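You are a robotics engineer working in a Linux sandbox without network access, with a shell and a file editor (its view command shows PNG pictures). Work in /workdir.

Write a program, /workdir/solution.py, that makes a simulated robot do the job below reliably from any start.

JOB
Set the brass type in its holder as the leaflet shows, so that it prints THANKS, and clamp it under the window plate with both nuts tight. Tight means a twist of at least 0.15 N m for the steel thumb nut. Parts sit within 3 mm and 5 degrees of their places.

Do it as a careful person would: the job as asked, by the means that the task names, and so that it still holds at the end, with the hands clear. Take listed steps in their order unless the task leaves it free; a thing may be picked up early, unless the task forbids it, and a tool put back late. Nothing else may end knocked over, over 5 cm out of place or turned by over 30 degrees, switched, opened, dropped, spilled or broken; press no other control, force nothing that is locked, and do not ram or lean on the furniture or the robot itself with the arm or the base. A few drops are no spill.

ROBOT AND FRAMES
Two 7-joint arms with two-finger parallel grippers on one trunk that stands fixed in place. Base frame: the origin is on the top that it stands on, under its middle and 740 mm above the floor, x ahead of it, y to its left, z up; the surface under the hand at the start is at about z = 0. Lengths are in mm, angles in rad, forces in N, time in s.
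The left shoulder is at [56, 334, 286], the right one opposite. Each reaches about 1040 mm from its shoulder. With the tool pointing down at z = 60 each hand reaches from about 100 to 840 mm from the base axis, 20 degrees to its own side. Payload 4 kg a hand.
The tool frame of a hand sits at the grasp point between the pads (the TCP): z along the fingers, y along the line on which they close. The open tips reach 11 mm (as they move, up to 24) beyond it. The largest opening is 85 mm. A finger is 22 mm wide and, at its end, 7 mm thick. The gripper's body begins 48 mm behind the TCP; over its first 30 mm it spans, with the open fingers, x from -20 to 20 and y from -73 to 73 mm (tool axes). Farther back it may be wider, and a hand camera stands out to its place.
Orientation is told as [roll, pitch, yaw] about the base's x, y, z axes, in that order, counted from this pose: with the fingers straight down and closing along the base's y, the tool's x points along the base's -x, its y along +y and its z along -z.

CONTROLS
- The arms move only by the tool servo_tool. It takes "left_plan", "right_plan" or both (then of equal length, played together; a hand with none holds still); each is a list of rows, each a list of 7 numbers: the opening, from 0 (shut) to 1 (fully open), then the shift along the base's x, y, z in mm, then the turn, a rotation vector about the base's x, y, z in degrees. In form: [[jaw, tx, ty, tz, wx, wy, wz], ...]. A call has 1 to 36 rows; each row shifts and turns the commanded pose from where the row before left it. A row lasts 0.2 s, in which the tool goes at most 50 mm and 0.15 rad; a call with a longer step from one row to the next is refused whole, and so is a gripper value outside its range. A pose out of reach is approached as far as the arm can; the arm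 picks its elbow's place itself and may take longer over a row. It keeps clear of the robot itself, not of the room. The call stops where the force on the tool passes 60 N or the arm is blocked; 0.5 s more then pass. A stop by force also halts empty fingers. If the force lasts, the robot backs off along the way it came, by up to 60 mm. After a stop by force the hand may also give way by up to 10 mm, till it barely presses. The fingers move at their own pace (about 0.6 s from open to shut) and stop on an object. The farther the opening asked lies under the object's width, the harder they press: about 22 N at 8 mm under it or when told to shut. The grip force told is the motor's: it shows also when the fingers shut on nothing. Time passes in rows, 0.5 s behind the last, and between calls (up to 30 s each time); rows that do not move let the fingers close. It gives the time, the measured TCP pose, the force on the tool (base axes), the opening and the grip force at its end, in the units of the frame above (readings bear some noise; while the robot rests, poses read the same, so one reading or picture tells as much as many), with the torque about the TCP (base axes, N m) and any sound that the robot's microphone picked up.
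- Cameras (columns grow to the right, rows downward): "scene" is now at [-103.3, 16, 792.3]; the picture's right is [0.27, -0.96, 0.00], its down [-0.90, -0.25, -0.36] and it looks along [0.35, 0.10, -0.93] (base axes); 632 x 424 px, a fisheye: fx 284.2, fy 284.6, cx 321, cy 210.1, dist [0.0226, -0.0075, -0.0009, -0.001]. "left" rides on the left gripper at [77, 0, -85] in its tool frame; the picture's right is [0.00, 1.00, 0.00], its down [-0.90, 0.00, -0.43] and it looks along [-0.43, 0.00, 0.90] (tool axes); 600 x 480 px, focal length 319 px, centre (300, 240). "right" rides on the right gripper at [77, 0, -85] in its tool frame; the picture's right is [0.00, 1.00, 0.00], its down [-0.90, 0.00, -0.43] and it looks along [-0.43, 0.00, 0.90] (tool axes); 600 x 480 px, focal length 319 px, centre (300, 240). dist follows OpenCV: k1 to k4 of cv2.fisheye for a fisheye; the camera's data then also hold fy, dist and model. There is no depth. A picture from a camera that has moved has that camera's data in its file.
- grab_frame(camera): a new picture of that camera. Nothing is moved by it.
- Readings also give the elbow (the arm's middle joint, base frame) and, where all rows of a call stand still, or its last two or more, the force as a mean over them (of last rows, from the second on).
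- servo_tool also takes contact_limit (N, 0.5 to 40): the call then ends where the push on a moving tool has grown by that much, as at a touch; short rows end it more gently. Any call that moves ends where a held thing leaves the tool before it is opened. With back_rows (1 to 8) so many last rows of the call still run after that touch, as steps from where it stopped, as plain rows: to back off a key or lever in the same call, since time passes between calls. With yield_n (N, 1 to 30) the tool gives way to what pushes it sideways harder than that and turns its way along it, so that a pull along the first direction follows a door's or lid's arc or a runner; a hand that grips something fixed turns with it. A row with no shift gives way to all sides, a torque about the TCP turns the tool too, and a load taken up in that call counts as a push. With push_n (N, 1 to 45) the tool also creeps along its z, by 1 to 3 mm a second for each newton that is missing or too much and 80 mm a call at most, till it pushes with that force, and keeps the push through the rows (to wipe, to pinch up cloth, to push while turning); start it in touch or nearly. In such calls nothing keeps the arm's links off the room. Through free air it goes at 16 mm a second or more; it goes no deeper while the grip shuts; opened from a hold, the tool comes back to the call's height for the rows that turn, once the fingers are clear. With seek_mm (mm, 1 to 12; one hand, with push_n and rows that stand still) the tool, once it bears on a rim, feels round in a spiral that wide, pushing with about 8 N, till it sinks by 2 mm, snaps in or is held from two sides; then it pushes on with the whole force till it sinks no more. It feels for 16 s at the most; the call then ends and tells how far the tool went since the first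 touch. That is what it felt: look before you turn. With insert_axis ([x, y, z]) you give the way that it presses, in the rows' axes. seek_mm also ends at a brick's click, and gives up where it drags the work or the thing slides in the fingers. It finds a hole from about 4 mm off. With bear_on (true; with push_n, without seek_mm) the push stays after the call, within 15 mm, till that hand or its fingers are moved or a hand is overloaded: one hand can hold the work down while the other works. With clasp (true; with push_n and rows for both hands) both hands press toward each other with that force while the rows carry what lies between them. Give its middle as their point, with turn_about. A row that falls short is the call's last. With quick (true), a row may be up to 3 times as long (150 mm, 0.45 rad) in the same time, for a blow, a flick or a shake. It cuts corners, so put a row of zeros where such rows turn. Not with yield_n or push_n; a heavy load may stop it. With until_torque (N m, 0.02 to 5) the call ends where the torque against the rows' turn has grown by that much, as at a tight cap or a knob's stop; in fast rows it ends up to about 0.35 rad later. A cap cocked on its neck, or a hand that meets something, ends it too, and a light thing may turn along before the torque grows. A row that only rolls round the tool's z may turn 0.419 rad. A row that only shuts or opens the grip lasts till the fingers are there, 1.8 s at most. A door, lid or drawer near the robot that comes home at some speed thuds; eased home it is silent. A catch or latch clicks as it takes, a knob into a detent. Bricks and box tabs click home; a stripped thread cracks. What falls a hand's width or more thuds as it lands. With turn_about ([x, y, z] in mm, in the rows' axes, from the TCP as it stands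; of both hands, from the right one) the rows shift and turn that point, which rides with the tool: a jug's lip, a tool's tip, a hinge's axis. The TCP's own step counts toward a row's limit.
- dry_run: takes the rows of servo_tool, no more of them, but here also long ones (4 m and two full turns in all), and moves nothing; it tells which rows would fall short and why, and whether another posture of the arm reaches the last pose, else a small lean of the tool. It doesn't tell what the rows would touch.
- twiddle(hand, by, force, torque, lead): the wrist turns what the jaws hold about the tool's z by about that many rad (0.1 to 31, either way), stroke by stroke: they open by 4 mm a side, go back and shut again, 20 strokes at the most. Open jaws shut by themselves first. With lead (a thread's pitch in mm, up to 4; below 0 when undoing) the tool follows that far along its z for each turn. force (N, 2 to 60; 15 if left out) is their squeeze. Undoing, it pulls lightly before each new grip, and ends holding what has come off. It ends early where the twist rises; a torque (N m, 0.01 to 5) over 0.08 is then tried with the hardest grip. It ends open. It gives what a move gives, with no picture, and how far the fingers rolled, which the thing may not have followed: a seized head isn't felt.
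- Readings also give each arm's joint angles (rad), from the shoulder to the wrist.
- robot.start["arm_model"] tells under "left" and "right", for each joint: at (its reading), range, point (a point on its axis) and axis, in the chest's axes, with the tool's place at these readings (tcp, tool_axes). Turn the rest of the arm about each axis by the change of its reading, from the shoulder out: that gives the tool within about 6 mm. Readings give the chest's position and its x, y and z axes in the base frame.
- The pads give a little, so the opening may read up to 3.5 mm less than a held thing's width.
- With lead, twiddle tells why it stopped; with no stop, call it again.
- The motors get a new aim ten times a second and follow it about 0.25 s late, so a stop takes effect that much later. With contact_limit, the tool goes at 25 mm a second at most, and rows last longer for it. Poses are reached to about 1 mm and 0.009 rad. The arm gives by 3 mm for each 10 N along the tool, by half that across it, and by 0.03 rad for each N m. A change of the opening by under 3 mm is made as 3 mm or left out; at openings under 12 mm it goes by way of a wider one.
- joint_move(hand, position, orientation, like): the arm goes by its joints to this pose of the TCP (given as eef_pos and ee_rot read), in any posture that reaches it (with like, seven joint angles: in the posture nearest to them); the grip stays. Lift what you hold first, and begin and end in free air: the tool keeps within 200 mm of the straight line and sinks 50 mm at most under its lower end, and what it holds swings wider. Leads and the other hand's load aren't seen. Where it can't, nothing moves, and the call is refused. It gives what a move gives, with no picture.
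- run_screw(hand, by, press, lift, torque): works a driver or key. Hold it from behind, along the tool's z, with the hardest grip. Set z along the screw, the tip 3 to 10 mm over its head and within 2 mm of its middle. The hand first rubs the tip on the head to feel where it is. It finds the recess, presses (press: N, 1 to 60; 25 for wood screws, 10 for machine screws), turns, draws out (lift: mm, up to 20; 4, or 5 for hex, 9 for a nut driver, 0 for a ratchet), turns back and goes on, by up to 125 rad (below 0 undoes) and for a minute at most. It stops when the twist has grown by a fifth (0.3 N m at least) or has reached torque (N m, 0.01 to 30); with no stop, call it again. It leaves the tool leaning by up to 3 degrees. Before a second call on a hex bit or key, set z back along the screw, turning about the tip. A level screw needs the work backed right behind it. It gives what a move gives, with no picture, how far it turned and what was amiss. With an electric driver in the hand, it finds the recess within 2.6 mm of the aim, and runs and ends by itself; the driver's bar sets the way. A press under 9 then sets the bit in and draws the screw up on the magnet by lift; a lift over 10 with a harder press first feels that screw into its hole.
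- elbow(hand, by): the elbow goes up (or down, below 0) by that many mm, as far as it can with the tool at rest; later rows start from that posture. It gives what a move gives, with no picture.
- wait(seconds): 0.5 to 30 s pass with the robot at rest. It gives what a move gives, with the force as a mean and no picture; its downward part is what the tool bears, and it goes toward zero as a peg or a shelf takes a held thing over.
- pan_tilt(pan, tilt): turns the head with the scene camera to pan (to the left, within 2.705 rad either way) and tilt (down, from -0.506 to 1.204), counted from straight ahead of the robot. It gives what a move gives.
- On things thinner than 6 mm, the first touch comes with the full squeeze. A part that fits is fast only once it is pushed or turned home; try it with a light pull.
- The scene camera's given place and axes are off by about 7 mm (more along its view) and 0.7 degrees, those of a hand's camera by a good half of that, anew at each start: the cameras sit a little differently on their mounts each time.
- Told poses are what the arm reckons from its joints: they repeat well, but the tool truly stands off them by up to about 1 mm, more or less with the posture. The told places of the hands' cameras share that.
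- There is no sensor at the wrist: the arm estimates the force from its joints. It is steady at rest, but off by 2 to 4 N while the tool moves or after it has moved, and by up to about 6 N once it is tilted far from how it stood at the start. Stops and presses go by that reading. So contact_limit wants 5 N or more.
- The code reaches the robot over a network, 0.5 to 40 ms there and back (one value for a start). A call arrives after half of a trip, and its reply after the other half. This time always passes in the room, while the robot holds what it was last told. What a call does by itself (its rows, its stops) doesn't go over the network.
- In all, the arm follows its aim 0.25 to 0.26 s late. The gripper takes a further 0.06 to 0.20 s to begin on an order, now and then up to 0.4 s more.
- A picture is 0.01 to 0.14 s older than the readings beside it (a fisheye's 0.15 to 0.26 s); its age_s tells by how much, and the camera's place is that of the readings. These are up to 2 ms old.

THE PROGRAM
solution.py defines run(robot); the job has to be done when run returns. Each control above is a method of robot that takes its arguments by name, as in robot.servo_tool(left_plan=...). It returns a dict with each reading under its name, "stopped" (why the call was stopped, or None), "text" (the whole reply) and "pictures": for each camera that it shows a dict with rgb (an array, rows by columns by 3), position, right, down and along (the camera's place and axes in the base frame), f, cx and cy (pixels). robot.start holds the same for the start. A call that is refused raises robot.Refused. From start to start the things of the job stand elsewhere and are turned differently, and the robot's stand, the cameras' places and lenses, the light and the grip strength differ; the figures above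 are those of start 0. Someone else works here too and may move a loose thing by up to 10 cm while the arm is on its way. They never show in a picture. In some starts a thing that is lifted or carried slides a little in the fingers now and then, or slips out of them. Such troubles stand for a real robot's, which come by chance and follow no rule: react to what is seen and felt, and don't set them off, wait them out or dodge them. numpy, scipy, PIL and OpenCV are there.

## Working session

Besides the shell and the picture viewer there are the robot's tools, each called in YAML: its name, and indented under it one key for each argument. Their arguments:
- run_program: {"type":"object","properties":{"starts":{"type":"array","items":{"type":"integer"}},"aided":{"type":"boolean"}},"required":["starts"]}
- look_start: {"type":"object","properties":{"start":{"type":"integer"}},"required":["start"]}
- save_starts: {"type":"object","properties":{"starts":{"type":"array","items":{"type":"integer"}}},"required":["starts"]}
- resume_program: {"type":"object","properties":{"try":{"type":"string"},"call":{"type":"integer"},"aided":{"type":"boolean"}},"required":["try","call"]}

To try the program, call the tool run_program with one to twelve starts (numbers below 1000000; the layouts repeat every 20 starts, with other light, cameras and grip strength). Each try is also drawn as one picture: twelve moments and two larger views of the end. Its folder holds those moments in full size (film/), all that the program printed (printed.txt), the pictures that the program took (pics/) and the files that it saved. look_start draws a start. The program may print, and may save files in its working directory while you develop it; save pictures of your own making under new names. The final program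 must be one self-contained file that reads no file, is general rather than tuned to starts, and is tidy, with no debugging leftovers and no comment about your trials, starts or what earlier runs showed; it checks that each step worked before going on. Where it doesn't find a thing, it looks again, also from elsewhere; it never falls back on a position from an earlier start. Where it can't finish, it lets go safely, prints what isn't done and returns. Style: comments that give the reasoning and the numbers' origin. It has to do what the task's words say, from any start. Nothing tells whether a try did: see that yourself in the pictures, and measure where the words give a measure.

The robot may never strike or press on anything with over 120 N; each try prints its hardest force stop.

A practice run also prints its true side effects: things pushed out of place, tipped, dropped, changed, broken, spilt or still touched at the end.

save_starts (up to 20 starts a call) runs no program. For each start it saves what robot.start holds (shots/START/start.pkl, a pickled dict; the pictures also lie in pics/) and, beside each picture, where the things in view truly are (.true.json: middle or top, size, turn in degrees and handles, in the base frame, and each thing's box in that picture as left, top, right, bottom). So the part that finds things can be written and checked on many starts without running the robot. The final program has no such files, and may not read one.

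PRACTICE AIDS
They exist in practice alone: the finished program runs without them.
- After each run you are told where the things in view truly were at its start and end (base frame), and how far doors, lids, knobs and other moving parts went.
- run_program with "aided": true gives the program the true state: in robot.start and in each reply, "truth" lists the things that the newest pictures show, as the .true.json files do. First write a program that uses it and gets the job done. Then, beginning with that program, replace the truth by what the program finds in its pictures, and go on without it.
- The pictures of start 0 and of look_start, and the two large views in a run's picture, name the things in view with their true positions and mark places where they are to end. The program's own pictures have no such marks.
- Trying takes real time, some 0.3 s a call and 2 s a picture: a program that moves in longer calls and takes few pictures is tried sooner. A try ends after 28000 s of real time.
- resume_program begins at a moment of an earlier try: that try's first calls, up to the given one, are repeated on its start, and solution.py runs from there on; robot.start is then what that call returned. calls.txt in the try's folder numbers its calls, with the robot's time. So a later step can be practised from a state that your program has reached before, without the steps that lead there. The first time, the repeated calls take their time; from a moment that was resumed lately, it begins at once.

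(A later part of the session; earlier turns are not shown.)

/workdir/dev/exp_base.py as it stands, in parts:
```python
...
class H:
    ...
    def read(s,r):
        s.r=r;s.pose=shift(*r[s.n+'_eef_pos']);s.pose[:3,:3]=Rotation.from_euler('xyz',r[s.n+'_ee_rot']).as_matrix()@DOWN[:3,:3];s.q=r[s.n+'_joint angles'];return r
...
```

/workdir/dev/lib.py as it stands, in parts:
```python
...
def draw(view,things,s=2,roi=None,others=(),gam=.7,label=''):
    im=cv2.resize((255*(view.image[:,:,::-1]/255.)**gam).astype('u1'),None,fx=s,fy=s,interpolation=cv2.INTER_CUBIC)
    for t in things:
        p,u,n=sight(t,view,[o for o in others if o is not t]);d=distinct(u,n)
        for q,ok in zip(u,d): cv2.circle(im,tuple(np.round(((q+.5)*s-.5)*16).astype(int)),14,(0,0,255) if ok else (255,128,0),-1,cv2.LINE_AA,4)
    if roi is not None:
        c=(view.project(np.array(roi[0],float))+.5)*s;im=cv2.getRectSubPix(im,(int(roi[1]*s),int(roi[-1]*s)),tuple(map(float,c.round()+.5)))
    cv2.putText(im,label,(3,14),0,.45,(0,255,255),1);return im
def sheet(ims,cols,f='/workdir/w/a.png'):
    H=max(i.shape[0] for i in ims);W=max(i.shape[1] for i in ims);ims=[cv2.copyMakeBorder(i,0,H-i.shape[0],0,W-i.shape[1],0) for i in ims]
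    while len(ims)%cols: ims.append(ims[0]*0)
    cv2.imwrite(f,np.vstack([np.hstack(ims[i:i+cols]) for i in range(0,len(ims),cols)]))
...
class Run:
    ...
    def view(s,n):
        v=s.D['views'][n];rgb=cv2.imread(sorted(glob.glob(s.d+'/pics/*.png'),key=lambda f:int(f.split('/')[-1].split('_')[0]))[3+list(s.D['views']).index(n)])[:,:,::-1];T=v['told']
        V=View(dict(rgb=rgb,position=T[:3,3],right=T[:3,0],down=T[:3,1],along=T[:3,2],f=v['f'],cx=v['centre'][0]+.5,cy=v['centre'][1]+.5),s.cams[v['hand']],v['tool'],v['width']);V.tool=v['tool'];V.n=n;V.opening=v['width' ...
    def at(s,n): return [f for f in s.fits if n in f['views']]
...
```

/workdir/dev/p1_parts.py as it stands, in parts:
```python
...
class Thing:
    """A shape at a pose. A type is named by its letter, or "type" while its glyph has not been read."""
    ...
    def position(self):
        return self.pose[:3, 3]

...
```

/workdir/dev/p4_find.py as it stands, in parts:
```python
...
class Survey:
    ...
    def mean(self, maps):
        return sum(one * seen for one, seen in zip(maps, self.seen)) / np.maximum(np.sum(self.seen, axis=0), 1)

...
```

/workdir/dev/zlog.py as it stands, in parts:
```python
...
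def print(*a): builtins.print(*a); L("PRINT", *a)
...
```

```bash
cd /workdir; ls runs/011_start2; grep -n "twiddle\|> tighten\|> start_nut\|PRINT\|END" runs/011_start2/log.txt | cut -c1-230 | tail -60; echo; grep "twiddle" runs/011_start1/log.txt | cut -c1-260
```

```text
calls.txt
dbg.pkl
film
film.png
log.txt
pics
printed.txt
solution.py
531:[ 634   1619  1770]   twiddle {'stopped': None, 'fingers rolled': 15.708, 'strokes': 6}  [279.7, 70.6, 56.6] 34.3
540:[ 645   1712  1876]   twiddle {'stopped': None, 'fingers rolled': 15.708, 'strokes': 6}  [280.0, 70.5, 57.7] 34.3
542:[ 646   1713  1877] > tighten -1
550:[ 656   1805  1982]   twiddle {'stopped': None, 'fingers rolled': 15.708, 'strokes': 6}  [279.9, 69.7, 56.1] 34.3
559:[ 667   1898  2092]   twiddle {'stopped': None, 'fingers rolled': 15.708, 'strokes': 6}  [279.6, 71.2, 56.3] 34.3
568:[ 678   1991  2191]   twiddle {'stopped': None, 'fingers rolled': 15.708, 'strokes': 6}  [279.7, 70.0, 58.2] 34.3
577:[ 689   2084  2301]   twiddle {'stopped': None, 'fingers rolled': 15.708, 'strokes': 6}  [279.5, 70.1, 55.6] 34.3
586:[ 700   2177  2406]   twiddle {'stopped': None, 'fingers rolled': 15.708, 'strokes': 6}  [280.4, 71.2, 57.4] 34.3
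595:[ 711   2269  2513]   twiddle {'stopped': None, 'fingers rolled': 15.708, 'strokes': 6}  [280.4, 70.2, 56.7] 34.3
597:[ 712   2270  2514] > tighten -1
605:[ 722   2362  2606]   twiddle {'stopped': None, 'fingers rolled': 15.708, 'strokes': 6}  [279.1, 70.7, 57.1] 34.3
614:[ 733   2455  2712]   twiddle {'stopped': None, 'fingers rolled': 15.708, 'strokes': 6}  [279.2, 70.9, 58.0] 34.3
623:[ 744   2548  2821]   twiddle {'stopped': None, 'fingers rolled': 15.708, 'strokes': 6}  [278.5, 70.5, 57.5] 34.3
632:[ 755   2640  2927]   twiddle {'stopped': None, 'fingers rolled': 15.708, 'strokes': 6}  [278.4, 71.0, 58.5] 34.3
641:[ 766   2733  3030]   twiddle {'stopped': None, 'fingers rolled': 15.708, 'strokes': 6}  [279.0, 71.0, 57.0] 34.3
650:[ 777   2826  3139]   twiddle {'stopped': None, 'fingers rolled': 15.708, 'strokes': 6}  [279.0, 70.8, 58.6] 34.3
652:[ 778   2827  3141] > tighten -1
660:[ 788   2918  3255]   twiddle {'stopped': None, 'fingers rolled': 15.708, 'strokes': 6}  [278.4, 70.2, 57.2] 34.3
669:[ 799   3011  3374]   twiddle {'stopped': None, 'fingers rolled': 15.708, 'strokes': 6}  [278.1, 70.0, 56.2] 34.3
678:[ 810   3104  3484]   twiddle {'stopped': None, 'fingers rolled': 15.708, 'strokes': 6}  [277.8, 69.7, 56.6] 34.3
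687:[ 821   3196  3599]   twiddle {'stopped': None, 'fingers rolled': 15.708, 'strokes': 6}  [278.0, 70.6, 57.0] 34.3
696:[ 832   3288  3712]   twiddle {'stopped': None, 'fingers rolled': 15.882, 'strokes': 6}  [277.7, 70.6, 56.3] 34.3
705:[ 843   3382  3829]   twiddle {'stopped': None, 'fingers rolled': 15.882, 'strokes': 6}  [278.4, 70.7, 56.4] 34.3
707:[ 844   3383  3830] > tighten -1
715:[ 854   3474  3925]   twiddle {'stopped': None, 'fingers rolled': 15.882, 'strokes': 6}  [279.3, 69.7, 57.4] 34.3
724:[ 865   3566  4025]   twiddle {'stopped': None, 'fingers rolled': 15.708, 'strokes': 6}  [279.6, 69.9, 55.5] 35.2
733:[ 876   3659  4130]   twiddle {'stopped': None, 'fingers rolled': 15.708, 'strokes': 6}  [278.8, 71.6, 56.7] 34.3
742:[ 887   3752  4245]   twiddle {'stopped': None, 'fingers rolled': 15.708, 'strokes': 6}  [279.4, 71.3, 57.2] 34.3
751:[ 898   3844  4350]   twiddle {'stopped': None, 'fingers rolled': 15.708, 'strokes': 6}  [279.3, 71.0, 57.4] 34.3
760:[ 909   3937  4451]   twiddle {'stopped': None, 'fingers rolled': 15.708, 'strokes': 6}  [279.6, 70.2, 56.7] 34.3
762:[ 910   3938  4452] > tighten -1
770:[ 920   4030  4559]   twiddle {'stopped': None, 'fingers rolled': 15.708, 'strokes': 6}  [279.4, 71.8, 57.5] 34.3
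779:[ 931   4123  4669]   twiddle {'stopped': None, 'fingers rolled': 15.708, 'strokes': 6}  [279.8, 69.9, 58.1] 34.3
788:[ 942   4216  4789]   twiddle {'stopped': None, 'fingers rolled': 15.708, 'strokes': 6}  [279.1, 70.3, 56.2] 34.3
797:[ 953   4309  4899]   twiddle {'stopped': None, 'fingers rolled': 15.708, 'strokes': 6}  [278.0, 69.3, 56.6] 34.3
806:[ 964   4402  5020]   twiddle {'stopped': None, 'fingers rolled': 15.708, 'strokes': 6}  [279.0, 70.0, 58.4] 34.3
815:[ 975   4495  5135]   twiddle {'stopped': None, 'fingers rolled': 15.882, 'strokes': 6}  [277.5, 70.4, 56.5] 34.3
817:[ 976   4496  5137] > tighten -1
825:[ 986   4588  5241]   twiddle {'stopped': None, 'fingers rolled': 15.882, 'strokes': 6}  [278.2, 70.1, 57.2] 35.2
834:[ 997   4681  5353]   twiddle {'stopped': None, 'fingers rolled': 15.708, 'strokes': 6}  [278.6, 70.6, 57.0] 34.3
843:[1008   4774  5469]   twiddle {'stopped': None, 'fingers rolled': 15.882, 'strokes': 6}  [279.8, 70.2, 55.9] 34.3
852:[1019   4866  5583]   twiddle {'stopped': None, 'fingers rolled': 15.708, 'strokes': 6}  [280.1, 70.8, 57.1] 34.3
861:[1030   4959  5703]   twiddle {'stopped': None, 'fingers rolled': 15.708, 'strokes': 6}  [280.5, 71.1, 57.2] 34.3
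870:[1041   5052  5823]   twiddle {'stopped': None, 'fingers rolled': 15.708, 'strokes': 6}  [280.3, 70.6, 58.2] 34.3
873:[1043   5057  5827] PRINT Not done: tighten the second nut
874:[1043   5057  5827] END board[336.89 -31.69   8.     0.     0.    89.66] 
875:[1043   5057  5827] END leaflet[520.96 -31.69   0.     0.   -62.     0.  ] 
876:[1043   5057  5827] END blocks[ 391.2  -121.66   23.      0.      0.     89.64] 
877:[1043   5057  5827] END holder[281.59 -31.51  24.87   0.15  -0.12 -89.66] [-0.  0.  0.  0.  0.  0.]
878:[1043   5057  5827] END plate[281.08 -31.24  29.52  -0.05  -0.35 -89.77] [-0.29 -0.5   4.66  0.24 -0.21 -0.11]
879:[1043   5057  5827] END T[282.4  -85.32  28.42   0.13  -0.33 -89.59] [53.81  0.5   3.7   0.22 -0.02  0.07]
880:[1043   5057  5827] END H[282.16 -64.84  28.55   0.06  -0.39 -89.51] [33.32  0.37  3.77  0.27 -0.1   0.15]
881:[1043   5057  5827] END K[281.17   2.6   28.87  -0.02  -0.38 -89.69] [-34.12  -0.21   3.91   0.26  -0.17  -0.03]
882:[1043   5057  5827] END Y[427.49 153.21  19.     0.     0.   -89.65] 
883:[1043   5057  5827] END L[232.55 160.19  19.     0.     0.   -86.36] 
884:[1043   5057  5827] END S[281.24  22.69  28.92   0.11  -0.22 -89.43] [-54.22  -0.02   3.91   0.1   -0.05   0.22]
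885:[1043   5057  5827] END A[281.51 -42.72  28.51   0.03  -0.32 -89.67] [11.2  -0.14  3.67  0.2  -0.13 -0.01]
886:[1043   5057  5827] END N[281.04 -19.85  28.69   0.2   -0.21 -89.46] [-11.67  -0.47   3.79   0.09   0.04   0.19]
887:[1043   5057  5827] END nut[ 281.82 -132.55   35.33    0.13    0.1   -89.47] [101.01  -0.35  10.73  -0.22  -0.03   0.19]
888:[1043   5057  5827] END nut[281.17  69.65  36.57   0.     0.   -89.95] [-101.2     0.21   11.43   -0.12   -0.15   -0.29]

[ 388    671   713]   twiddle {'stopped': None, 'fingers rolled': 17.279, 'strokes': 6}  [228.8, -122.8, 58.9] 33.9
[ 407    786   870]   twiddle {'stopped': None, 'fingers rolled': 16.406, 'strokes': 6}  [223.5, 79.4, 58.9] 34.4
[ 416    864   995]   twiddle {'stopped': None, 'fingers rolled': 17.279, 'strokes': 6}  [228.8, -122.8, 56.3] 34.7
[ 427    918  1073]   twiddle {'stopped': 'the twist at the wrist rose to the torque asked for', 'fingers rolled': 3.63, 'strokes': 4}  [229.1, -122.2, 55.4] 33.3
[ 436    999  1197]   twiddle {'stopped': None, 'fingers rolled': 16.406, 'strokes': 6}  [223.5, 79.2, 56.8] 33.9
[ 447   1098  1327]   twiddle {'stopped': 'the twist at the wrist rose to the torque asked for', 'fingers rolled': 6.754, 'strokes': 7}  [223.1, 79.4, 55.0] 33.9
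```

```bash
cd /workdir; sed -n 575,612p runs/011_start2/calls.txt | cut -c1-200; cat dev/lay.py | head -30
```

```text
575 1177.5 s servo_tool
576 1180.6 s joint_move
577 1182.8 s joint_move
578 1183.7 s joint_move
579 1183.7 s grab_frame
580 1184.8 s servo_tool
581 1186.5 s servo_tool
582 1247.7 s twiddle
583 1248.8 s servo_tool
584 1248.8 s dry_run
585 1248.8 s dry_run
586 1249.5 s servo_tool
587 1265.8 s joint_move
588 1275.5 s joint_move
589 1276.8 s joint_move
590 1276.8 s grab_frame
591 1277.9 s servo_tool
592 1279.6 s servo_tool
593 1340.8 s twiddle
594 1341.9 s servo_tool
595 1342.0 s dry_run
596 1342.0 s dry_run
597 1342.7 s servo_tool
598 1358.9 s joint_move
599 1368.6 s joint_move
600 1369.9 s joint_move
601 1369.9 s grab_frame
602 1370.9 s servo_tool
603 1372.4 s servo_tool
604 1432.8 s twiddle
605 1433.9 s servo_tool
606 1433.9 s dry_run
607 1433.9 s dry_run
608 1434.6 s servo_tool
609 1450.9 s joint_move
610 1460.6 s joint_move
611 1461.9 s joint_move
612 1461.9 s grab_frame
import json,glob,sys
def things(s):
    T=[]
    for f in glob.glob(f'shots/{s}/pics/*.true.json'):
        for t in json.load(open(f))['things']:
            if not any(u['name']==t['name'] and u['centre']==t['centre'] for u in T): T.append(t)
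    return T
if __name__=='__main__':
  for s in range(20):
    o=[]
    for t in sorted(things(s),key=lambda t:t['name']):
        n=t['name'];c=t['centre']
        k=n.split()[2].upper() if 'letter' in n else 'nut' if 'nut' in n else {'type holder':'HO','window plate':'PL','type project board':'BO'}.get(n)
        if k:o.append(f"{k}({c[0]:.0f},{c[1]:.0f}"+(f",{t['yaw']:.0f}" if k!='nut' else '')+(f" t{t['tilt']}" if t['tilt'] else '')+")")
    print(s,' '.join(o))
```

```bash
cd /workdir; cp solution.py w/solution_011.py; cat > solution.py <<'E'
import numpy as np, json
def run(robot):
    def show(tag, r):
        print(tag, {k: r.get(k) for k in ('stopped','left_eef_pos','left_ee_rot','left_ft_force','left_ft_torque','left_width','left_grip_force','fingers rolled','strokes') if r.get(k) is not None})
    def truth():
        r = robot.grab_frame(camera='left')
        t = r['truth']; t = t if isinstance(t, list) else t['things']
        print([{k:v for k,v in x.items() if k not in ('box','size','handles')} for x in t if 'nut' in x['name']])
    show('start', robot.start); truth()
    r = robot.servo_tool(left_plan=[[0,0,0,0,0,0,0]]); show('shut', r); print(r['text'])
    for i in range(8):
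        r = robot.servo_tool(left_plan=[[0,0,0,0,0,0,-1.5]]*4+[[0]*7]*3); show('turn', r)
        if abs(r['left_ft_torque'][2])>0.5: break
    truth()
E
```

```text
(no output)
```

resume_program:
  try: "011_start2"
  call: 603
  aided: true

```text
start 2: the program ran to its end; ended at 1375 s after 11 calls; force stops 0; side effects: type nut0 is still touched; picture: runs/012_start2/film.png
truly, at the start (base frame, mm): type holder middle [281.0, -31.0, 24.0], turned -90.0 degrees; brass letter t type middle [436.0, 48.0, 20.0], turned -75.0 degrees; brass letter h type middle [218.0, 81.0, 20.0], turned 162.0 degrees; brass letter a type middle [355.0, 238.0, 20.0], turned 58.0 degrees; brass letter n type middle [383.0, 64.0, 20.0], turned -20.0 degrees; brass letter k type middle [472.0, 140.0, 20.0], turned -116.0 degrees; brass letter s type middle [295.0, 278.0, 20.0], turned 72.0 degrees; window plate middle [390.0, -121.0, 21.0], turned -90.0 degrees; steel thumb nut middle [153.0, -167.0, 5.0], turned 69.0 degrees; steel thumb nut middle [333.0, -38.0, 13.0], turned 59.0 degrees; stamp leaflet middle [616.0, -37.0, 133.0], turned -90.0 degrees; type project board middle [336.0, -31.0, 9.0], turned -90.0 degrees; brass letter y type middle [427.0, 153.0, 20.0], turned -89.0 degrees; brass letter l type middle [232.0, 160.0, 20.0], turned -86.0 degrees
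truly, at the end (base frame, mm): type holder middle [280.0, -31.0, 24.0], turned -90.0 degrees; brass letter t type middle [280.0, -85.0, 30.0], turned -90.0 degrees; brass letter h type middle [281.0, -64.0, 30.0], turned 90.0 degrees; brass letter a type middle [280.0, -42.0, 30.0], turned -91.0 degrees; brass letter n type middle [280.0, -19.0, 30.0], turned -90.0 degrees; brass letter k type middle [281.0, 3.0, 30.0], turned -90.0 degrees; brass letter s type middle [281.0, 23.0, 30.0], turned 90.0 degrees; window plate middle [280.0, -30.0, 28.0], turned -91.0 degrees; steel thumb nut middle [281.0, 70.0, 36.0], turned -67.0 degrees; steel thumb nut middle [280.0, -132.0, 35.0], turned -133.0 degrees; brass letter l type middle [232.0, 160.0, 20.0], turned -86.0 degrees; type project board middle [336.0, -31.0, 9.0], turned -90.0 degrees; brass letter y type middle [427.0, 153.0, 20.0], turned -89.0 degrees; stamp leaflet middle [616.0, -37.0, 133.0], turned -90.0 degrees
5, 0.19, -0.05]
left_width: 22.0
left_grip_force: 19.8
left_joint angles: [0.838, 0.518, -0.031, 2.185, 0.031, 0.438, 0.681]
left_elbow: [202.9, 179.1, 651.0]
right_eef_pos: [330.3, -399.8, 499.7]
right_ee_rot: [0.0, 0.004, -1.051]
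right_ft_force: [0.9, 0.1, -2.6]
right_mean force: [0.92, 0.06, -2.57]
right_ft_torque: [0.1, 0.2, -0.01]
right_width: 85.1
right_grip_force: 0.1
right_joint angles: [-0.093, -0.045, 0.154, 1.283, 0.005, 1.906, 2.34]
right_elbow: [40.9, -334.0, 706.1]
left joints allow a turn about the tool's z of: [3.491, -5.061]
chest position: [0.2, -0.0, 285.9]
chest axes: [[1.0, 0.0, 0.0], [0.0, 1.0, 0.0], [0.0, 0.0, 1.0]]
head pan, tilt: [-0.449, 0.791]
turn {'left_eef_pos': [281.2, 69.5, 57.3], 'left_ee_rot': [0.0, 0.0, 1.459], 'left_ft_force': [4.1, 0.5, 0.3], 'left_ft_torque': [-0.19, 0.2, -0.14], 'left_width': 22.0, 'left_grip_force': 19.7}
turn {'left_eef_pos': [281.1, 69.5, 57.3], 'left_ee_rot': [0.0, 0.0, 1.354], 'left_ft_force': [4.5, 1.2, 1.1], 'left_ft_torque': [-0.3, 0.17, 0.03], 'left_width': 22.0, 'left_grip_force': 19.7}
turn {'left_eef_pos': [281.0, 69.5, 57.3], 'left_ee_rot': [0.0, -0.002, 1.255], 'left_ft_force': [4.5, 0.8, 1.1], 'left_ft_torque': [-0.25, 0.39, 0.07], 'left_width': 22.0, 'left_grip_force': 19.5}
turn {'left_eef_pos': [280.9, 69.5, 57.3], 'left_ee_rot': [0.003, -0.002, 1.145], 'left_ft_force': [1.4, 1.3, 1.2], 'left_ft_torque': [-0.12, 0.09, -0.01], 'left_width': 22.0, 'left_grip_force': 19.8}
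turn {'left_eef_pos': [280.8, 69.5, 57.2], 'left_ee_rot': [0.004, -0.002, 1.04], 'left_ft_force': [0.7, 1.4, 0.5], 'left_ft_torque': [-0.12, -0.02, 0.06], 'left_width': 22.0, 'left_grip_force': 20.2}
turn {'left_eef_pos': [280.8, 69.6, 57.2], 'left_ee_rot': [0.004, -0.002, 0.937], 'left_ft_force': [0.5, 1.2, 1.1], 'left_ft_torque': [-0.04, 0.27, 0.07], 'left_width': 22.0, 'left_grip_force': 20.1}
turn {'left_eef_pos': [280.7, 69.6, 57.2], 'left_ee_rot': [0.004, -0.002, 0.836], 'left_ft_force': [0.8, 1.5, 1.9], 'left_ft_torque': [-0.35, 0.17, -0.11], 'left_width': 22.0, 'left_grip_force': 19.8}
turn {'left_eef_pos': [280.6, 69.7, 57.2], 'left_ee_rot': [0.003, -0.002, 0.726], 'left_ft_force': [-0.2, 0.6, 1.4], 'left_ft_torque': [-0.18, -0.02, 0.08], 'left_width': 22.0, 'left_grip_force': 19.9}
[{'name': 'steel thumb nut', 'centre': [281.0, 70.0, 36.0], 'yaw': -67.0, 'tilt': 0, 'foot_top_z': [31.0, 41.0]}, {'name': 'steel thumb nut', 'centre': [280.0, -132.0, 35.0], 'yaw': -133.0, 'tilt': 0, 'foot_top_z': [30.0, 40.0]}]
```

```bash
cd /workdir; cut -c1-330 runs/012_start2/printed.txt | head -20; grep "twiddle" runs/011_start2/log.txt | head -9| cut -c1-200; sed -n 470,505p runs/011_start2/log.txt | cut -c1-200
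```

```text
start {'left_eef_pos': [280.8, 69.5, 57.3], 'left_ee_rot': [0.001, 0.002, 1.566], 'left_ft_force': [1.2, 1.2, 1.1], 'left_ft_torque': [-0.13, 0.29, -0.17], 'left_width': 34.3, 'left_grip_force': 0.1}
[{'name': 'steel thumb nut', 'centre': [281.0, 70.0, 36.0], 'yaw': -19.0, 'tilt': 0, 'foot_top_z': [31.0, 41.0]}, {'name': 'steel thumb nut', 'centre': [280.0, -132.0, 35.0], 'yaw': -134.0, 'tilt': 0, 'foot_top_z': [30.0, 40.0]}]
shut {'left_eef_pos': [281.3, 69.5, 57.3], 'left_ee_rot': [0.001, 0.002, 1.567], 'left_ft_force': [3.2, 1.4, 1.1], 'left_ft_torque': [-0.05, 0.19, -0.05], 'left_width': 22.0, 'left_grip_force': 19.8}
clock: 1359.4
left_eef_pos: [281.3, 69.5, 57.3]
left_ee_rot: [0.001, 0.002, 1.567]
left_ft_force: [3.2, 1.4, 1.1]
left_mean force: [2.15, 1.36, 1.18]
left_ft_torque: [-0.05, 0.19, -0.05]
left_width: 22.0
left_grip_force: 19.8
left_joint angles: [0.838, 0.518, -0.031, 2.185, 0.031, 0.438, 0.681]
left_elbow: [202.9, 179.1, 651.0]
right_eef_pos: [330.3, -399.8, 499.7]
right_ee_rot: [0.0, 0.004, -1.051]
right_ft_force: [0.9, 0.1, -2.6]
right_mean force: [0.92, 0.06, -2.57]
right_ft_torque: [0.1, 0.2, -0.01]
right_width: 85.1
right_grip_force: 0.1
[ 471    787   771]   twiddle {'stopped': None, 'fingers rolled': 17.453, 'strokes': 6}  [280.4, -132.3, 60.2] 34.3
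[ 557   1044  1034]   twiddle {'stopped': None, 'fingers rolled': 15.708, 'strokes': 6}  [280.7, 71.1, 60.6] 34.3
[ 568   1131  1181]   twiddle {'stopped': None, 'fingers rolled': 17.977, 'strokes': 6}  [280.2, -132.1, 57.9] 34.3
[ 579   1176  1240]   twiddle {'stopped': 'it turns too hard, or the strokes slip, at about 0.27 N m', 'fingers rolled': 2.88, 'strokes': 3}  [279.8, -131.7, 57.7] 34.8
[ 590   1248  1334]   twiddle {'stopped': None, 'fingers rolled': 15.708, 'strokes': 6}  [280.9, 70.0, 57.9] 34.3
[ 601   1341  1435]   twiddle {'stopped': None, 'fingers rolled': 15.708, 'strokes': 6}  [280.6, 70.4, 58.9] 34.3
[ 612   1433  1548]   twiddle {'stopped': None, 'fingers rolled': 15.708, 'strokes': 6}  [280.3, 70.7, 58.2] 34.3
[ 623   1526  1662]   twiddle {'stopped': None, 'fingers rolled': 15.708, 'strokes': 6}  [279.6, 70.2, 56.5] 34.3
[ 634   1619  1770]   twiddle {'stopped': None, 'fingers rolled': 15.708, 'strokes': 6}  [279.7, 70.6, 56.6] 34.3
[ 565   1065  1050]  fit holder[281.29 -31.03  24.74   0.01  -0.21 -90.13] by [-0.03 -0.34 -0.26  0.21  0.01  0.24] met 0.76 views [565]
[ 565   1065  1050]  fit nut[ 280.68 -132.05   38.84   -0.04   -0.04  -89.93] by [ 0.01 -0.    0.49 -0.   -0.   -0.  ] met 0.78 views [565]
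[ 566   1066  1050]  glide [ 280.65 -132.02   75.21   -0.04   -0.04  -89.93] miss [-0.34 -0.21 -0.22 -0.19 -0.08  0.25]  w34.3
[ 567   1068  1052]  glide [ 280.66 -132.03   60.21   -0.04   -0.04  -89.93] miss [ 0.17 -0.23 -0.22  0.16  0.04 -0.15]  w34.3
[ 567   1068  1052]  > twirl left nut[ 280.68 -132.05   38.84   -0.04   -0.04  -89.93]
[ 568   1131  1181]   twiddle {'stopped': None, 'fingers rolled': 17.977, 'strokes': 6}  [280.2, -132.1, 57.9] 34.3
[ 569   1132  1183]   glide [ 281.24 -131.76  102.93    0.03   -0.32  -40.28] miss [-0.48 -0.25 -0.9  -0.   -0.06 -0.06]  w34.3
[ 569   1132  1183]  > choose_grip nut[ 280.68 -132.05   36.34    0.      0.    -89.93] <24> .
[ 571   1132  1183]  < choose_grip (left,grip[ 0.    0.   21.37  0.    0.    0.  ]w22.0,34.00,[ 280.68 -132.05   36.34    0.      0.    -89.93])
[ 576   1154  1196]  fit holder[281.38 -30.76  24.82   0.03  -0.22 -90.15] by [-0.27  0.09 -0.18  0.22  0.03 -0.02] met 0.73 views [576]
[ 576   1154  1196]  fit nut[ 280.73 -131.77   36.      0.02   -0.01  -89.96] by [-0.01 -0.01 -0.38  0.   -0.   -0.  ] met 0.85 views [576]
[ 577   1155  1197]  glide [ 280.72 -131.78   72.37    0.02   -0.01  -89.96] miss [-0.38  0.12  0.24  0.3  -0.13  0.06]  w34.3
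[ 578   1156  1198]  glide [ 280.72 -131.78   57.37    0.02   -0.01  -89.96] miss [-0.29 -0.29 -0.86  0.3  -0.13  0.06]  w34.3
[ 578   1156  1198]  > twirl left nut[ 280.73 -131.77   36.      0.02   -0.01  -89.96]
[ 579   1176  1240]   twiddle {'stopped': 'it turns too hard, or the strokes slip, at about 0.27 N m', 'fingers rolled': 2.88, 'strokes': 3}  [279.8, -131.7, 57.7] 34.8
[ 580   1177  1241]   glide [ 280.84 -131.36  102.73   -0.15   -0.05   62.11] miss [ 0.7  -0.6  -0.7   0.   -0.06 -0.06]  w34.8
[ 580   1177  1241]  < twirl it turns too hard, or the strokes slip, at about 0.27 N m
[ 580   1177  1241] > tighten -1
[ 580   1177  1241]  > choose_grip nut[281.05  70.27  38.14   0.     0.09 -90.44] <24> .
[ 582   1177  1241]  < choose_grip (left,grip[  0.     0.    21.37   0.     0.   180.  ]w22.0,34.00,[281.05  70.27  38.14   0.     0.09 -90.44])
[ 587   1184  1246]  fit holder[281.62 -31.03  25.18   0.13  -0.38 -90.3 ] by [ 0.27  0.24  0.18  0.38  0.14 -0.16] met 0.74 views [587]
[ 587   1184  1246]  fit nut[281.58  69.96  36.66   0.09  -0.06 -90.59] by [ 0.01  0.05 -2.03 -0.01 -0.02  0.  ] met 1.00 views [587]
[ 588   1185  1247]  glide [281.54  69.91  73.03   0.09  -0.06  89.41] miss [ 0.07  0.11 -0.19 -0.18 -0.08 -0.09]  w34.8
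[ 589   1186  1248]  glide [281.56  69.93  58.03   0.09  -0.06  89.41] miss [ 0.29 -0.28 -0.79 -0.18 -0.02 -0.09]  w34.8
[ 589   1186  1248]  > twirl left nut[281.58  69.96  36.66   0.09  -0.06 -90.59]
[ 590   1248  1334]   twiddle {'stopped': None, 'fingers rolled': 15.708, 'strokes': 6}  [280.9, 70.0, 57.9] 34.3
[ 591   1249  1336]   glide [281.94  70.34 102.93  -0.17   0.4  -90.81] miss [ 0.7  -0.01 -0.2  -0.   -0.   -0.11]  w34.3
[ 591   1249  1336]  > choose_grip nut[281.58  69.96  35.76   0.     0.   -90.59] <24> .
[ 593   1249  1336]  < choose_grip (left,grip[  0.     0.    21.37   0.     0.   180.  ]w22.0,34.00,[281.58  69.96  35.76   0.     0.   -90.59])
[ 598   1277  1354]  fit holder[281.58 -31.11  25.02   0.17  -0.45 -90.29] by [ 0.08 -0.04  0.02  0.44  0.18  0.02] met 0.73 views [598]
[ 598   1277  1354]  fit nut[281.54  69.91  36.27   0.02  -0.06 -90.58] by [-0.04  0.04  0.6  -0.01 -0.02 -0.  ] met 1.00 views [598]
[ 599   1278  1355]  glide [281.5   69.9   72.64   0.02  -0.06  89.42] miss [ 0.07  0.36 -0.59 -0.17  0.02  0.33]  w34.3
[ 600   1280  1356]  glide [281.52  69.9   57.64   0.02  -0.06  89.42] miss [-0.04 -0.32 -1.19 -0.17  0.02  0.33]  w34.3
[ 600   1280  1356]  > twirl left nut[281.54  69.91  36.27   0.02  -0.06 -90.58]
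[ 601   1341  1435]   twiddle {'stopped': None, 'fingers rolled': 15.708, 'strokes': 6}  [280.6, 70.4, 58.9] 34.3
[ 602   1342  1436]   glide [281.64  70.74 103.93  -0.28   0.23 -90.81] miss [ 0.1   0.1  -0.8  -0.11 -0.11  0.  ]  w34.3
```

```bash
cd /workdir; cat > solution.py <<'E'
import numpy as np, json
def run(robot):
    def show(tag, r):
        print(tag, *[r.get(k) for k in ('clock','stopped','left_eef_pos','left_ee_rot','left_ft_force','left_ft_torque','left_width','fingers rolled','strokes')])
    def truth():
        r = robot.grab_frame(camera='left')
        t = r['truth']; t = t if isinstance(t, list) else t['things']
        print('   ',[(x['centre'],x['yaw']) for x in t if 'nut' in x['name'] or 'plate' in x['name']])
    truth()
    for i in range(3):
        r = robot.twiddle(hand='left', by=2.0, lead=1.0, torque=0.3); show('tw', r); truth()
    print(r['text'][:400])
    for i in range(2):
        r = robot.twiddle(hand='left', by=5.0, lead=1.0, torque=0.3); show('tw', r); truth()
E
```

```text
(no output)
```

resume_program:
  try: "011_start2"
  call: 603
  aided: true

```text
start 2: the program ran to its end; ended at 1488 s after 11 calls; force stops 0; side effects: none; picture: runs/013_start2/film.png
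truly, at the start (base frame, mm): type holder middle [281.0, -31.0, 24.0], turned -90.0 degrees; brass letter t type middle [436.0, 48.0, 20.0], turned -75.0 degrees; brass letter h type middle [218.0, 81.0, 20.0], turned 162.0 degrees; brass letter a type middle [355.0, 238.0, 20.0], turned 58.0 degrees; brass letter n type middle [383.0, 64.0, 20.0], turned -20.0 degrees; brass letter k type middle [472.0, 140.0, 20.0], turned -116.0 degrees; brass letter s type middle [295.0, 278.0, 20.0], turned 72.0 degrees; window plate middle [390.0, -121.0, 21.0], turned -90.0 degrees; steel thumb nut middle [153.0, -167.0, 5.0], turned 69.0 degrees; steel thumb nut middle [333.0, -38.0, 13.0], turned 59.0 degrees; stamp leaflet middle [616.0, -37.0, 133.0], turned -90.0 degrees; type project board middle [336.0, -31.0, 9.0], turned -90.0 degrees; brass letter y type middle [427.0, 153.0, 20.0], turned -89.0 degrees; brass letter l type middle [232.0, 160.0, 20.0], turned -86.0 degrees
truly, at the end (base frame, mm): type holder middle [280.0, -31.0, 24.0], turned -90.0 degrees; brass letter t type middle [280.0, -85.0, 30.0], turned -90.0 degrees; brass letter h type middle [280.0, -64.0, 30.0], turned 90.0 degrees; brass letter a type middle [280.0, -42.0, 30.0], turned -90.0 degrees; brass letter n type middle [280.0, -19.0, 30.0], turned -90.0 degrees; brass letter k type middle [281.0, 3.0, 30.0], turned -90.0 degrees; brass letter s type middle [281.0, 23.0, 30.0], turned 90.0 degrees; window plate middle [280.0, -30.0, 28.0], turned -90.0 degrees; steel thumb nut middle [281.0, 70.0, 35.0], turned -25.0 degrees; steel thumb nut middle [280.0, -132.0, 35.0], turned -133.0 degrees; brass letter l type middle [232.0, 160.0, 20.0], turned -86.0 degrees; type project board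 middle [336.0, -31.0, 9.0], turned -90.0 degrees; stamp leaflet middle [616.0, -37.0, 133.0], turned -90.0 degrees
    [([280.0, -30.0, 28.0], -91.0), ([281.0, 70.0, 36.0], -19.0), ([280.0, -132.0, 35.0], -134.0)]
tw 1366.2 None [280.4, 70.4, 57.2] [0.0, 0.005, -0.438] [0.9, 0.7, 1.6] [0.0, 0.07, -0.05] 34.3 2.007 2
    [([280.0, -30.0, 28.0], -91.0), ([281.0, 70.0, 36.0], -134.0), ([280.0, -132.0, 35.0], -133.0)]
tw 1380.2 None [280.9, 70.5, 57.3] [-0.005, 0.002, -1.375] [0.0, 0.6, 1.4] [0.02, -0.06, 0.07] 34.1 2.007 2
    [([280.0, -30.0, 28.0], -91.0), ([281.0, 70.0, 36.0], 112.0), ([280.0, -132.0, 35.0], -133.0)]
tw 1400.8 None [281.1, 70.0, 56.8] [-0.005, -0.002, -1.276] [-0.5, 0.8, 0.7] [-0.11, -0.09, -0.11] 35.2 2.007 2
    [([280.0, -30.0, 28.0], -91.0), ([281.0, 70.0, 35.0], -2.0), ([280.0, -132.0, 35.0], -133.0)]
clock: 1400.8
left_eef_pos: [281.1, 70.0, 56.8]
left_ee_rot: [-0.005, -0.002, -1.276]
left_ft_force: [-0.5, 0.8, 0.7]
left_mean force: [-0.46, 0.7, 0.67]
left_ft_torque: [-0.11, -0.09, -0.11]
left_width: 35.2
left_grip_force: 0.1
left_joint angles: [0.182, 0.789, -1.0, 2.162, 1.009, 0.775, 2.557]
left_elbow: [351.2, 284.9, 586.2]
right_eef_pos: [330.3, -399.8, 499.7]
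right_ee_rot: [0.0, 0.004, -1.
tw 1446.9 None [281.1, 70.1, 56.8] [0.0, 0.003, 0.005] [1.1, 0.2, 1.5] [-0.21, -0.09, -0.15] 34.1 4.992 6
    [([280.0, -30.0, 28.0], -91.0), ([281.0, 70.0, 35.0], -24.0), ([280.0, -132.0, 35.0], -133.0)]
tw 1488.5 None [280.8, 70.4, 58.3] [0.005, 0.002, 1.277] [-0.2, 0.5, 1.1] [-0.06, 0.07, -0.15] 34.8 4.992 6
    [([280.0, -30.0, 28.0], -90.0), ([281.0, 70.0, 35.0], -25.0), ([280.0, -132.0, 35.0], -133.0)]
```

```bash
cd /workdir; cat > solution.py <<'E'
import numpy as np, json
def run(robot):
    def show(tag, r):
        print(tag, *[r.get(k) for k in ('clock','stopped','left_ee_rot','left_ft_torque','left_width','left_grip_force','fingers rolled','strokes')])
    def truth():
        r = robot.grab_frame(camera='left')
        t = r['truth']; t = t if isinstance(t, list) else t['things']
        print('   ',[(x['centre'],x['yaw']) for x in t if 'nut' in x['name']][:1])
    def torque(jaw,n=8):
        v=[robot.servo_tool(left_plan=[[jaw]+[0]*6])['left_ft_torque'][2] for i in range(n)]
        print('   torque',jaw,v,round(np.mean(v),3))
    truth(); torque(.4)
    for i in range(6):
        robot.servo_tool(left_plan=[[0]*7])
        r = robot.servo_tool(left_plan=[[0,0,0,0,0,0,-4]]*25, until_torque=0.15); show('turn', r)
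        torque(0)
        r=robot.servo_tool(left_plan=[[.4]+[0]*6]); truth()
        if i>2: torque(.4)
        a=np.degrees(1.566-r['left_ee_rot'][2])
        robot.servo_tool(left_plan=[[.4,0,0,0,0,0,a/14]]*14)
    for i in range(3):
        r = robot.twiddle(hand='left', by=5.0, lead=1.0, torque=0.2, force=60); show('tw', r); truth()
E
```

```text
(no output)
```

resume_program:
  try: "011_start2"
  call: 603
  aided: true

```text
start 2: the program ran to its end; ended at 1589 s after 117 calls; force stops 0; side effects: none; picture: runs/014_start2/film.png
truly, at the start (base frame, mm): type holder middle [281.0, -31.0, 24.0], turned -90.0 degrees; brass letter t type middle [436.0, 48.0, 20.0], turned -75.0 degrees; brass letter h type middle [218.0, 81.0, 20.0], turned 162.0 degrees; brass letter a type middle [355.0, 238.0, 20.0], turned 58.0 degrees; brass letter n type middle [383.0, 64.0, 20.0], turned -20.0 degrees; brass letter k type middle [472.0, 140.0, 20.0], turned -116.0 degrees; brass letter s type middle [295.0, 278.0, 20.0], turned 72.0 degrees; window plate middle [390.0, -121.0, 21.0], turned -90.0 degrees; steel thumb nut middle [153.0, -167.0, 5.0], turned 69.0 degrees; steel thumb nut middle [333.0, -38.0, 13.0], turned 59.0 degrees; stamp leaflet middle [616.0, -37.0, 133.0], turned -90.0 degrees; type project board middle [336.0, -31.0, 9.0], turned -90.0 degrees; brass letter y type middle [427.0, 153.0, 20.0], turned -89.0 degrees; brass letter l type middle [232.0, 160.0, 20.0], turned -86.0 degrees
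truly, at the end (base frame, mm): type holder middle [285.0, -32.0, 24.0], turned -92.0 degrees; brass letter t type middle [283.0, -85.0, 30.0], turned -92.0 degrees; brass letter h type middle [285.0, -64.0, 30.0], turned 88.0 degrees; brass letter a type middle [285.0, -41.0, 30.0], turned -92.0 degrees; brass letter n type middle [286.0, -19.0, 30.0], turned -92.0 degrees; brass letter k type middle [287.0, 3.0, 30.0], turned -92.0 degrees; brass letter s type middle [287.0, 22.0, 30.0], turned 88.0 degrees; window plate middle [285.0, -31.0, 28.0], turned -92.0 degrees; steel thumb nut middle [288.0, 69.0, 35.0], turned -27.0 degrees; steel thumb nut middle [282.0, -133.0, 35.0], turned -135.0 degrees; brass letter l type middle [232.0, 160.0, 20.0], turned -86.0 degrees; type project board middle [336.0, -31.0, 9.0], turned -90.0 degrees; brass letter y type middle [427.0, 153.0, 20.0], turned -89.0 degrees; stamp leaflet middle [616.0, -37.0, 133.0], turned -90.0 degrees
    [([281.0, 70.0, 36.0], -19.0)]
   torque 0.4 [-0.17, -0.18, -0.17, -0.16, -0.17, -0.15, -0.15, -0.17] -0.165
turn 1366.0 stopped in row 3 (left hand): the torque grew by the amount asked; the commanded pose is now the measured one [0.002, -0.002, 1.485] [-0.05, -0.02, -0.07] 22.0 19.7 None None
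   torque 0 [-0.06, -0.07, -0.06, -0.09, -0.06, -0.06, -0.07, -0.07] -0.068
    [([281.0, 70.0, 36.0], -23.0)]
turn 1382.7 None [0.003, 0.003, -0.187] [-0.31, 0.21, -0.28] 22.0 20.1 None None
   torque 0 [-0.31, -0.29, -0.31, -0.33, -0.31, -0.32, -0.32, -0.32] -0.314
    [([281.0, 70.0, 36.0], -120.0)]
turn 1399.1 None [0.007, 0.002, -0.181] [0.0, -0.02, -0.18] 22.4 19.6 None None
   torque 0 [-0.26, -0.24, -0.16, -0.17, -0.15, -0.17, -0.17, -0.15] -0.184
    [([281.0, 70.0, 36.0], 136.0)]
turn 1415.5 None [0.003, 0.002, -0.178] [-0.06, 0.08, 0.03] 22.9 19.5 None None
   torque 0 [0.01, 0.01, 0.03, 0.03, 0.01, 0.03, 0.03, 0.01] 0.02
    [([281.0, 70.0, 35.0], 35.0)]
   torque 0.4 [-0.02, -0.02, -0.02, -0.01, -0.03, -0.02, -0.02, -0.04] -0.022
turn 1437.1 stopped in row 22 (left hand): the torque grew by the amount asked; the commanded pose is now the measured one [0.003, -0.002, 0.155] [-0.14, -0.05, -0.11] 22.4 19.7 None None
   torque 0 [-0.03, -0.03, -0.08, 0.08, -0.01, 0.0, 0.01, 0.06] -0.0
    [([281.0, 70.0, 35.0], -24.0)]
   torque 0.4 [-0.11, -0.11, -0.11, -0.13, -0.12, -0.13, -0.11, -0.13] -0.119
turn 1454.3 stopped in row 2 (left hand): the torque grew by the amount asked; the commanded pose is now the measured one [0.0, 0.002, 1.518] [-0.02, 0.08, -0.16] 22.0 19.8 None None
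   torque 0 [-0.12, -0.08, -0.1, -0.13, -0.08, -0.08, -0.09, -0.16] -0.105
    [([281.0, 70.0, 35.0], -22.0)]
   torque 0.4 [-0.03, -0.03, -0.04, -0.04, -0.04, -0.03, -0.05, -0.03] -0.036
tw 1481.9 the twist at the wrist rose to the torque asked for [0.0, 0.004, 1.438] [-0.42, -0.04, 0.07] 34.3 0.1 0.035 2
    [([281.0, 70.0, 35.0], -24.0)]
tw 1552.3 the twist at the wrist rose to the torque asked for [-0.005, 0.0, 0.122] [0.04, 0.01, -0.03] 34.3 0.0 4.224 8
    [([288.0, 69.0, 35.0], -26.0)]
tw 1589.1 the twist at the wrist rose to the torque asked for [-0.002, -0.005, 0.742] [-0.38, -0.02, 0.01] 34.3 0.1 2.147 5
    [([288.0, 69.0, 35.0], -27.0)]
```

```bash
cd /workdir; cat > solution.py <<'E'
import numpy as np, json
def run(robot):
    def show(tag, r):
        print(tag, *[r.get(k) for k in ('clock','stopped','left_eef_pos','fingers rolled','strokes')], end=' ')
    def truth():
        r = robot.grab_frame(camera='left')
        t = r['truth']; t = t if isinstance(t, list) else t['things']
        print([(x['centre'],x['yaw']) for x in t if 'nut' in x['name']][:1],[x['yaw'] for x in t if 'holder' in x['name']])
    truth()
    r = robot.twiddle(hand='left', by=8.0, lead=1.0, torque=1.0); show('tw', r); truth()
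    for i in range(3):
        r = robot.twiddle(hand='left', by=2.0, lead=0.001, torque=1.0, force=60); show('tw', r); truth()
    for th in (0.2,0.3,0.4,0.5,0.2,0.3,0.4,0.5):
        a=np.degrees(1.566-r['left_ee_rot'][2]); a=(a+180)%360-180
        robot.servo_tool(left_plan=[[.4,0,0,0,0,0,a/24]]*24)
        robot.servo_tool(left_plan=[[0]*7])
        r = robot.servo_tool(left_plan=[[0,0,0,0,0,0,-2]]*12, until_torque=th); print(th, (r['stopped'] or '')[:18], r['left_ft_torque'], end=' ')
        r=robot.servo_tool(left_plan=[[.4]+[0]*6]); print(r['left_ft_torque'][2], end=' '); truth()
E
```

```text
(no output)
```

resume_program:
  try: "011_start2"
  call: 603
  aided: true

```text
start 2: the program ran to its end; ended at 1529 s after 49 calls; force stops 0; side effects: none; picture: runs/015_start2/film.png
truly, at the start (base frame, mm): type holder middle [281.0, -31.0, 24.0], turned -90.0 degrees; brass letter t type middle [436.0, 48.0, 20.0], turned -75.0 degrees; brass letter h type middle [218.0, 81.0, 20.0], turned 162.0 degrees; brass letter a type middle [355.0, 238.0, 20.0], turned 58.0 degrees; brass letter n type middle [383.0, 64.0, 20.0], turned -20.0 degrees; brass letter k type middle [472.0, 140.0, 20.0], turned -116.0 degrees; brass letter s type middle [295.0, 278.0, 20.0], turned 72.0 degrees; window plate middle [390.0, -121.0, 21.0], turned -90.0 degrees; steel thumb nut middle [153.0, -167.0, 5.0], turned 69.0 degrees; steel thumb nut middle [333.0, -38.0, 13.0], turned 59.0 degrees; stamp leaflet middle [616.0, -37.0, 133.0], turned -90.0 degrees; type project board middle [336.0, -31.0, 9.0], turned -90.0 degrees; brass letter y type middle [427.0, 153.0, 20.0], turned -89.0 degrees; brass letter l type middle [232.0, 160.0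, 20.0], turned -86.0 degrees
truly, at the end (base frame, mm): type holder middle [280.0, -31.0, 24.0], turned -90.0 degrees; brass letter t type middle [280.0, -85.0, 30.0], turned -90.0 degrees; brass letter h type middle [280.0, -64.0, 30.0], turned 90.0 degrees; brass letter a type middle [280.0, -42.0, 30.0], turned -90.0 degrees; brass letter n type middle [280.0, -19.0, 30.0], turned -90.0 degrees; brass letter k type middle [280.0, 3.0, 30.0], turned -90.0 degrees; brass letter s type middle [280.0, 23.0, 30.0], turned 90.0 degrees; window plate middle [280.0, -30.0, 28.0], turned -90.0 degrees; steel thumb nut middle [280.0, 70.0, 35.0], turned -25.0 degrees; steel thumb nut middle [280.0, -132.0, 35.0], turned -133.0 degrees; brass letter l type middle [232.0, 160.0, 20.0], turned -86.0 degrees; type project board middle [336.0, -31.0, 9.0], turned -90.0 degrees; brass letter y type middle [427.0, 153.0, 20.0], turned -89.0 degrees; stamp leaflet middle [616.0, -37.0, 133.0], turned -90.0 degrees
[([281.0, 70.0, 36.0], -19.0)] [-90.0]
tw 1391.8 None [280.4, 70.1, 57.0] 7.994 4 [([281.0, 70.0, 35.0], -24.0)] [-90.0]
tw 1408.1 None [280.7, 70.3, 57.5] 2.007 3 [([281.0, 70.0, 35.0], -24.0)] [-90.0]
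tw 1431.3 None [281.0, 69.7, 59.1] 2.007 3 [([281.0, 70.0, 35.0], -24.0)] [-90.0]
tw 1454.7 None [281.0, 70.0, 60.2] 2.007 3 [([281.0, 70.0, 35.0], -24.0)] [-90.0]
0.2 stopped in row 3 ( [-0.21, 0.15, -0.09] 0.0 [([281.0, 70.0, 35.0], -24.0)] [-90.0]
0.3 stopped in row 6 ( [0.0, 0.17, -0.16] -0.18 [([281.0, 70.0, 35.0], -24.0)] [-90.0]
0.4 stopped in row 5 ( [0.04, 0.15, -0.17] -0.07 [([281.0, 70.0, 35.0], -24.0)] [-90.0]
0.5  [-0.22, 0.03, 0.1] 0.02 [([281.0, 70.0, 35.0], -25.0)] [-90.0]
0.2 stopped in row 4 ( [-0.11, 0.13, -0.34] -0.12 [([281.0, 70.0, 35.0], -25.0)] [-90.0]
0.3 stopped in row 6 ( [-0.08, 0.12, 0.0] -0.01 [([281.0, 70.0, 35.0], -25.0)] [-90.0]
0.4  [-0.32, 0.06, -0.03] -0.16 [([281.0, 70.0, 35.0], -25.0)] [-90.0]
0.5 stopped in row 6 ( [-0.31, 0.28, 0.02] 0.01 [([280.0, 70.0, 35.0], -25.0)] [-90.0]
```

```bash
cd /workdir; sed -n 452,464p runs/011_start2/log.txt | cut -c1-170; cat > dev/t8.py <<'E'
exec(open('dev/lib.py').read())
R=Run('011_start2');ims=[]
for n in (565,576,587,598,609,620):
    f=[f for f in R.at(n) if f['things'][0][0]=='nut'][0];t=Thing('nut',f['things'][0][2]);v=R.view(n)
    ims.append(draw(v,[t],3,(t.position,90,90),label=f'{n} z{t.position[2]:.1f}'))
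sheet(ims,6)
E
python3 dev/t8.py
```

```text
[ 551    979   939]  > sight_load left
[ 552    979   940]   fit nut[282.21  68.42  64.38  -1.09  -0.26 -90.2 ] by [ 1.63 -0.32  1.11 -0.01 -1.17 -0.  ] met 1.00 views [552]
[ 552    979   940]   fit nut[282.21  69.32  63.27   0.08  -0.28 -90.19] by [ 0.73 -0.34  0.   -0.   -0.   -0.  ] met 0.93 views [552]
[ 552    979   940]   fit holder[281.5  -31.35  25.15   0.09  -0.31 -90.33] by [ 0.62 -0.26  0.15  0.31  0.09  0.05] met 0.74 views [552]
[ 552    979   940]  > lower_into left [-101.     0.    16.5    0.     0.     0. ] 3.50 1.50
[ 553    980   941]   glide [282.18  70.82  70.27   0.01  -0.32  90.05] miss [-0.91  0.24 -0.36 -0.04  0.01 -0.14]  w22.9
[ 553    980   941]   > sight_load left
[ 554    980   942]    fit nut[281.97  69.43  50.32  -1.47  -0.25 -90.2 ] by [ 1.08  0.27  1.65 -0.02 -1.55 -0.  ] met 1.00 views [554]
[ 554    980   942]    fit nut[281.97  70.78  48.67   0.08  -0.28 -90.19] by [-0.26  0.26  0.   -0.   -0.    0.  ] met 0.93 views [554]
[ 554    980   942]    fit holder[281.63 -31.05  25.35   0.02  -0.31 -90.36] by [-0.3   0.12  0.35  0.31  0.03 -0.03] met 0.80 views [554]
[ 555    981   943]   glide [282.11  70.91  69.35  -0.05  -0.32  90.01] miss [ 0.28  0.37  0.02 -0.03 -0.05  0.29]  w22.9
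[ 556    983   945]   glide [282.15  70.92  61.35  -0.05  -0.32  90.01] miss [-0.02  0.51 -0.28 -0.03 -0.05  0.29]  w22.9
[ 556    983   945]  > twirl left nut[281.66  69.98  39.67   0.07  -0.28 -90.65]
```

View /workdir/w/a.png

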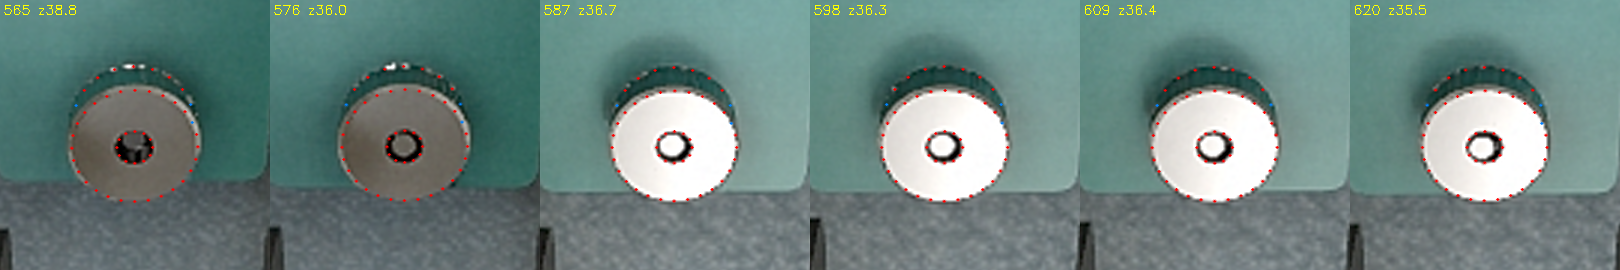

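```bash
cd /workdir; sed -n 545,551p runs/011_start2/calls.txt; cat > solution.py <<'E'
import numpy as np, json
def run(robot):
    def show(tag, r):
        print(tag, *[r.get(k) for k in ('clock','stopped','left_eef_pos','fingers rolled','strokes')], end=' ')
    def truth():
        r = robot.grab_frame(camera='left')
        t = r['truth']; t = t if isinstance(t, list) else t['things']
        print([(x['centre'],x['yaw'],x['tilt'],x['foot_top_z']) for x in t if 'nut' in x['name'] or 'plate' in x['name']],[x['yaw'] for x in t if 'holder' in x['name']])
    show('start',robot.start);truth()
    for i in range(3):
        r = robot.twiddle(hand='left', by=31, lead=1.0, torque=0.3); show('tw', r); truth()
E
```

```text
545 980.2 s servo_tool
546 980.2 s grab_frame
547 981.0 s servo_tool
548 983.0 s servo_tool
549 1043.6 s twiddle
550 1044.7 s servo_tool
551 1044.7 s dry_run
```

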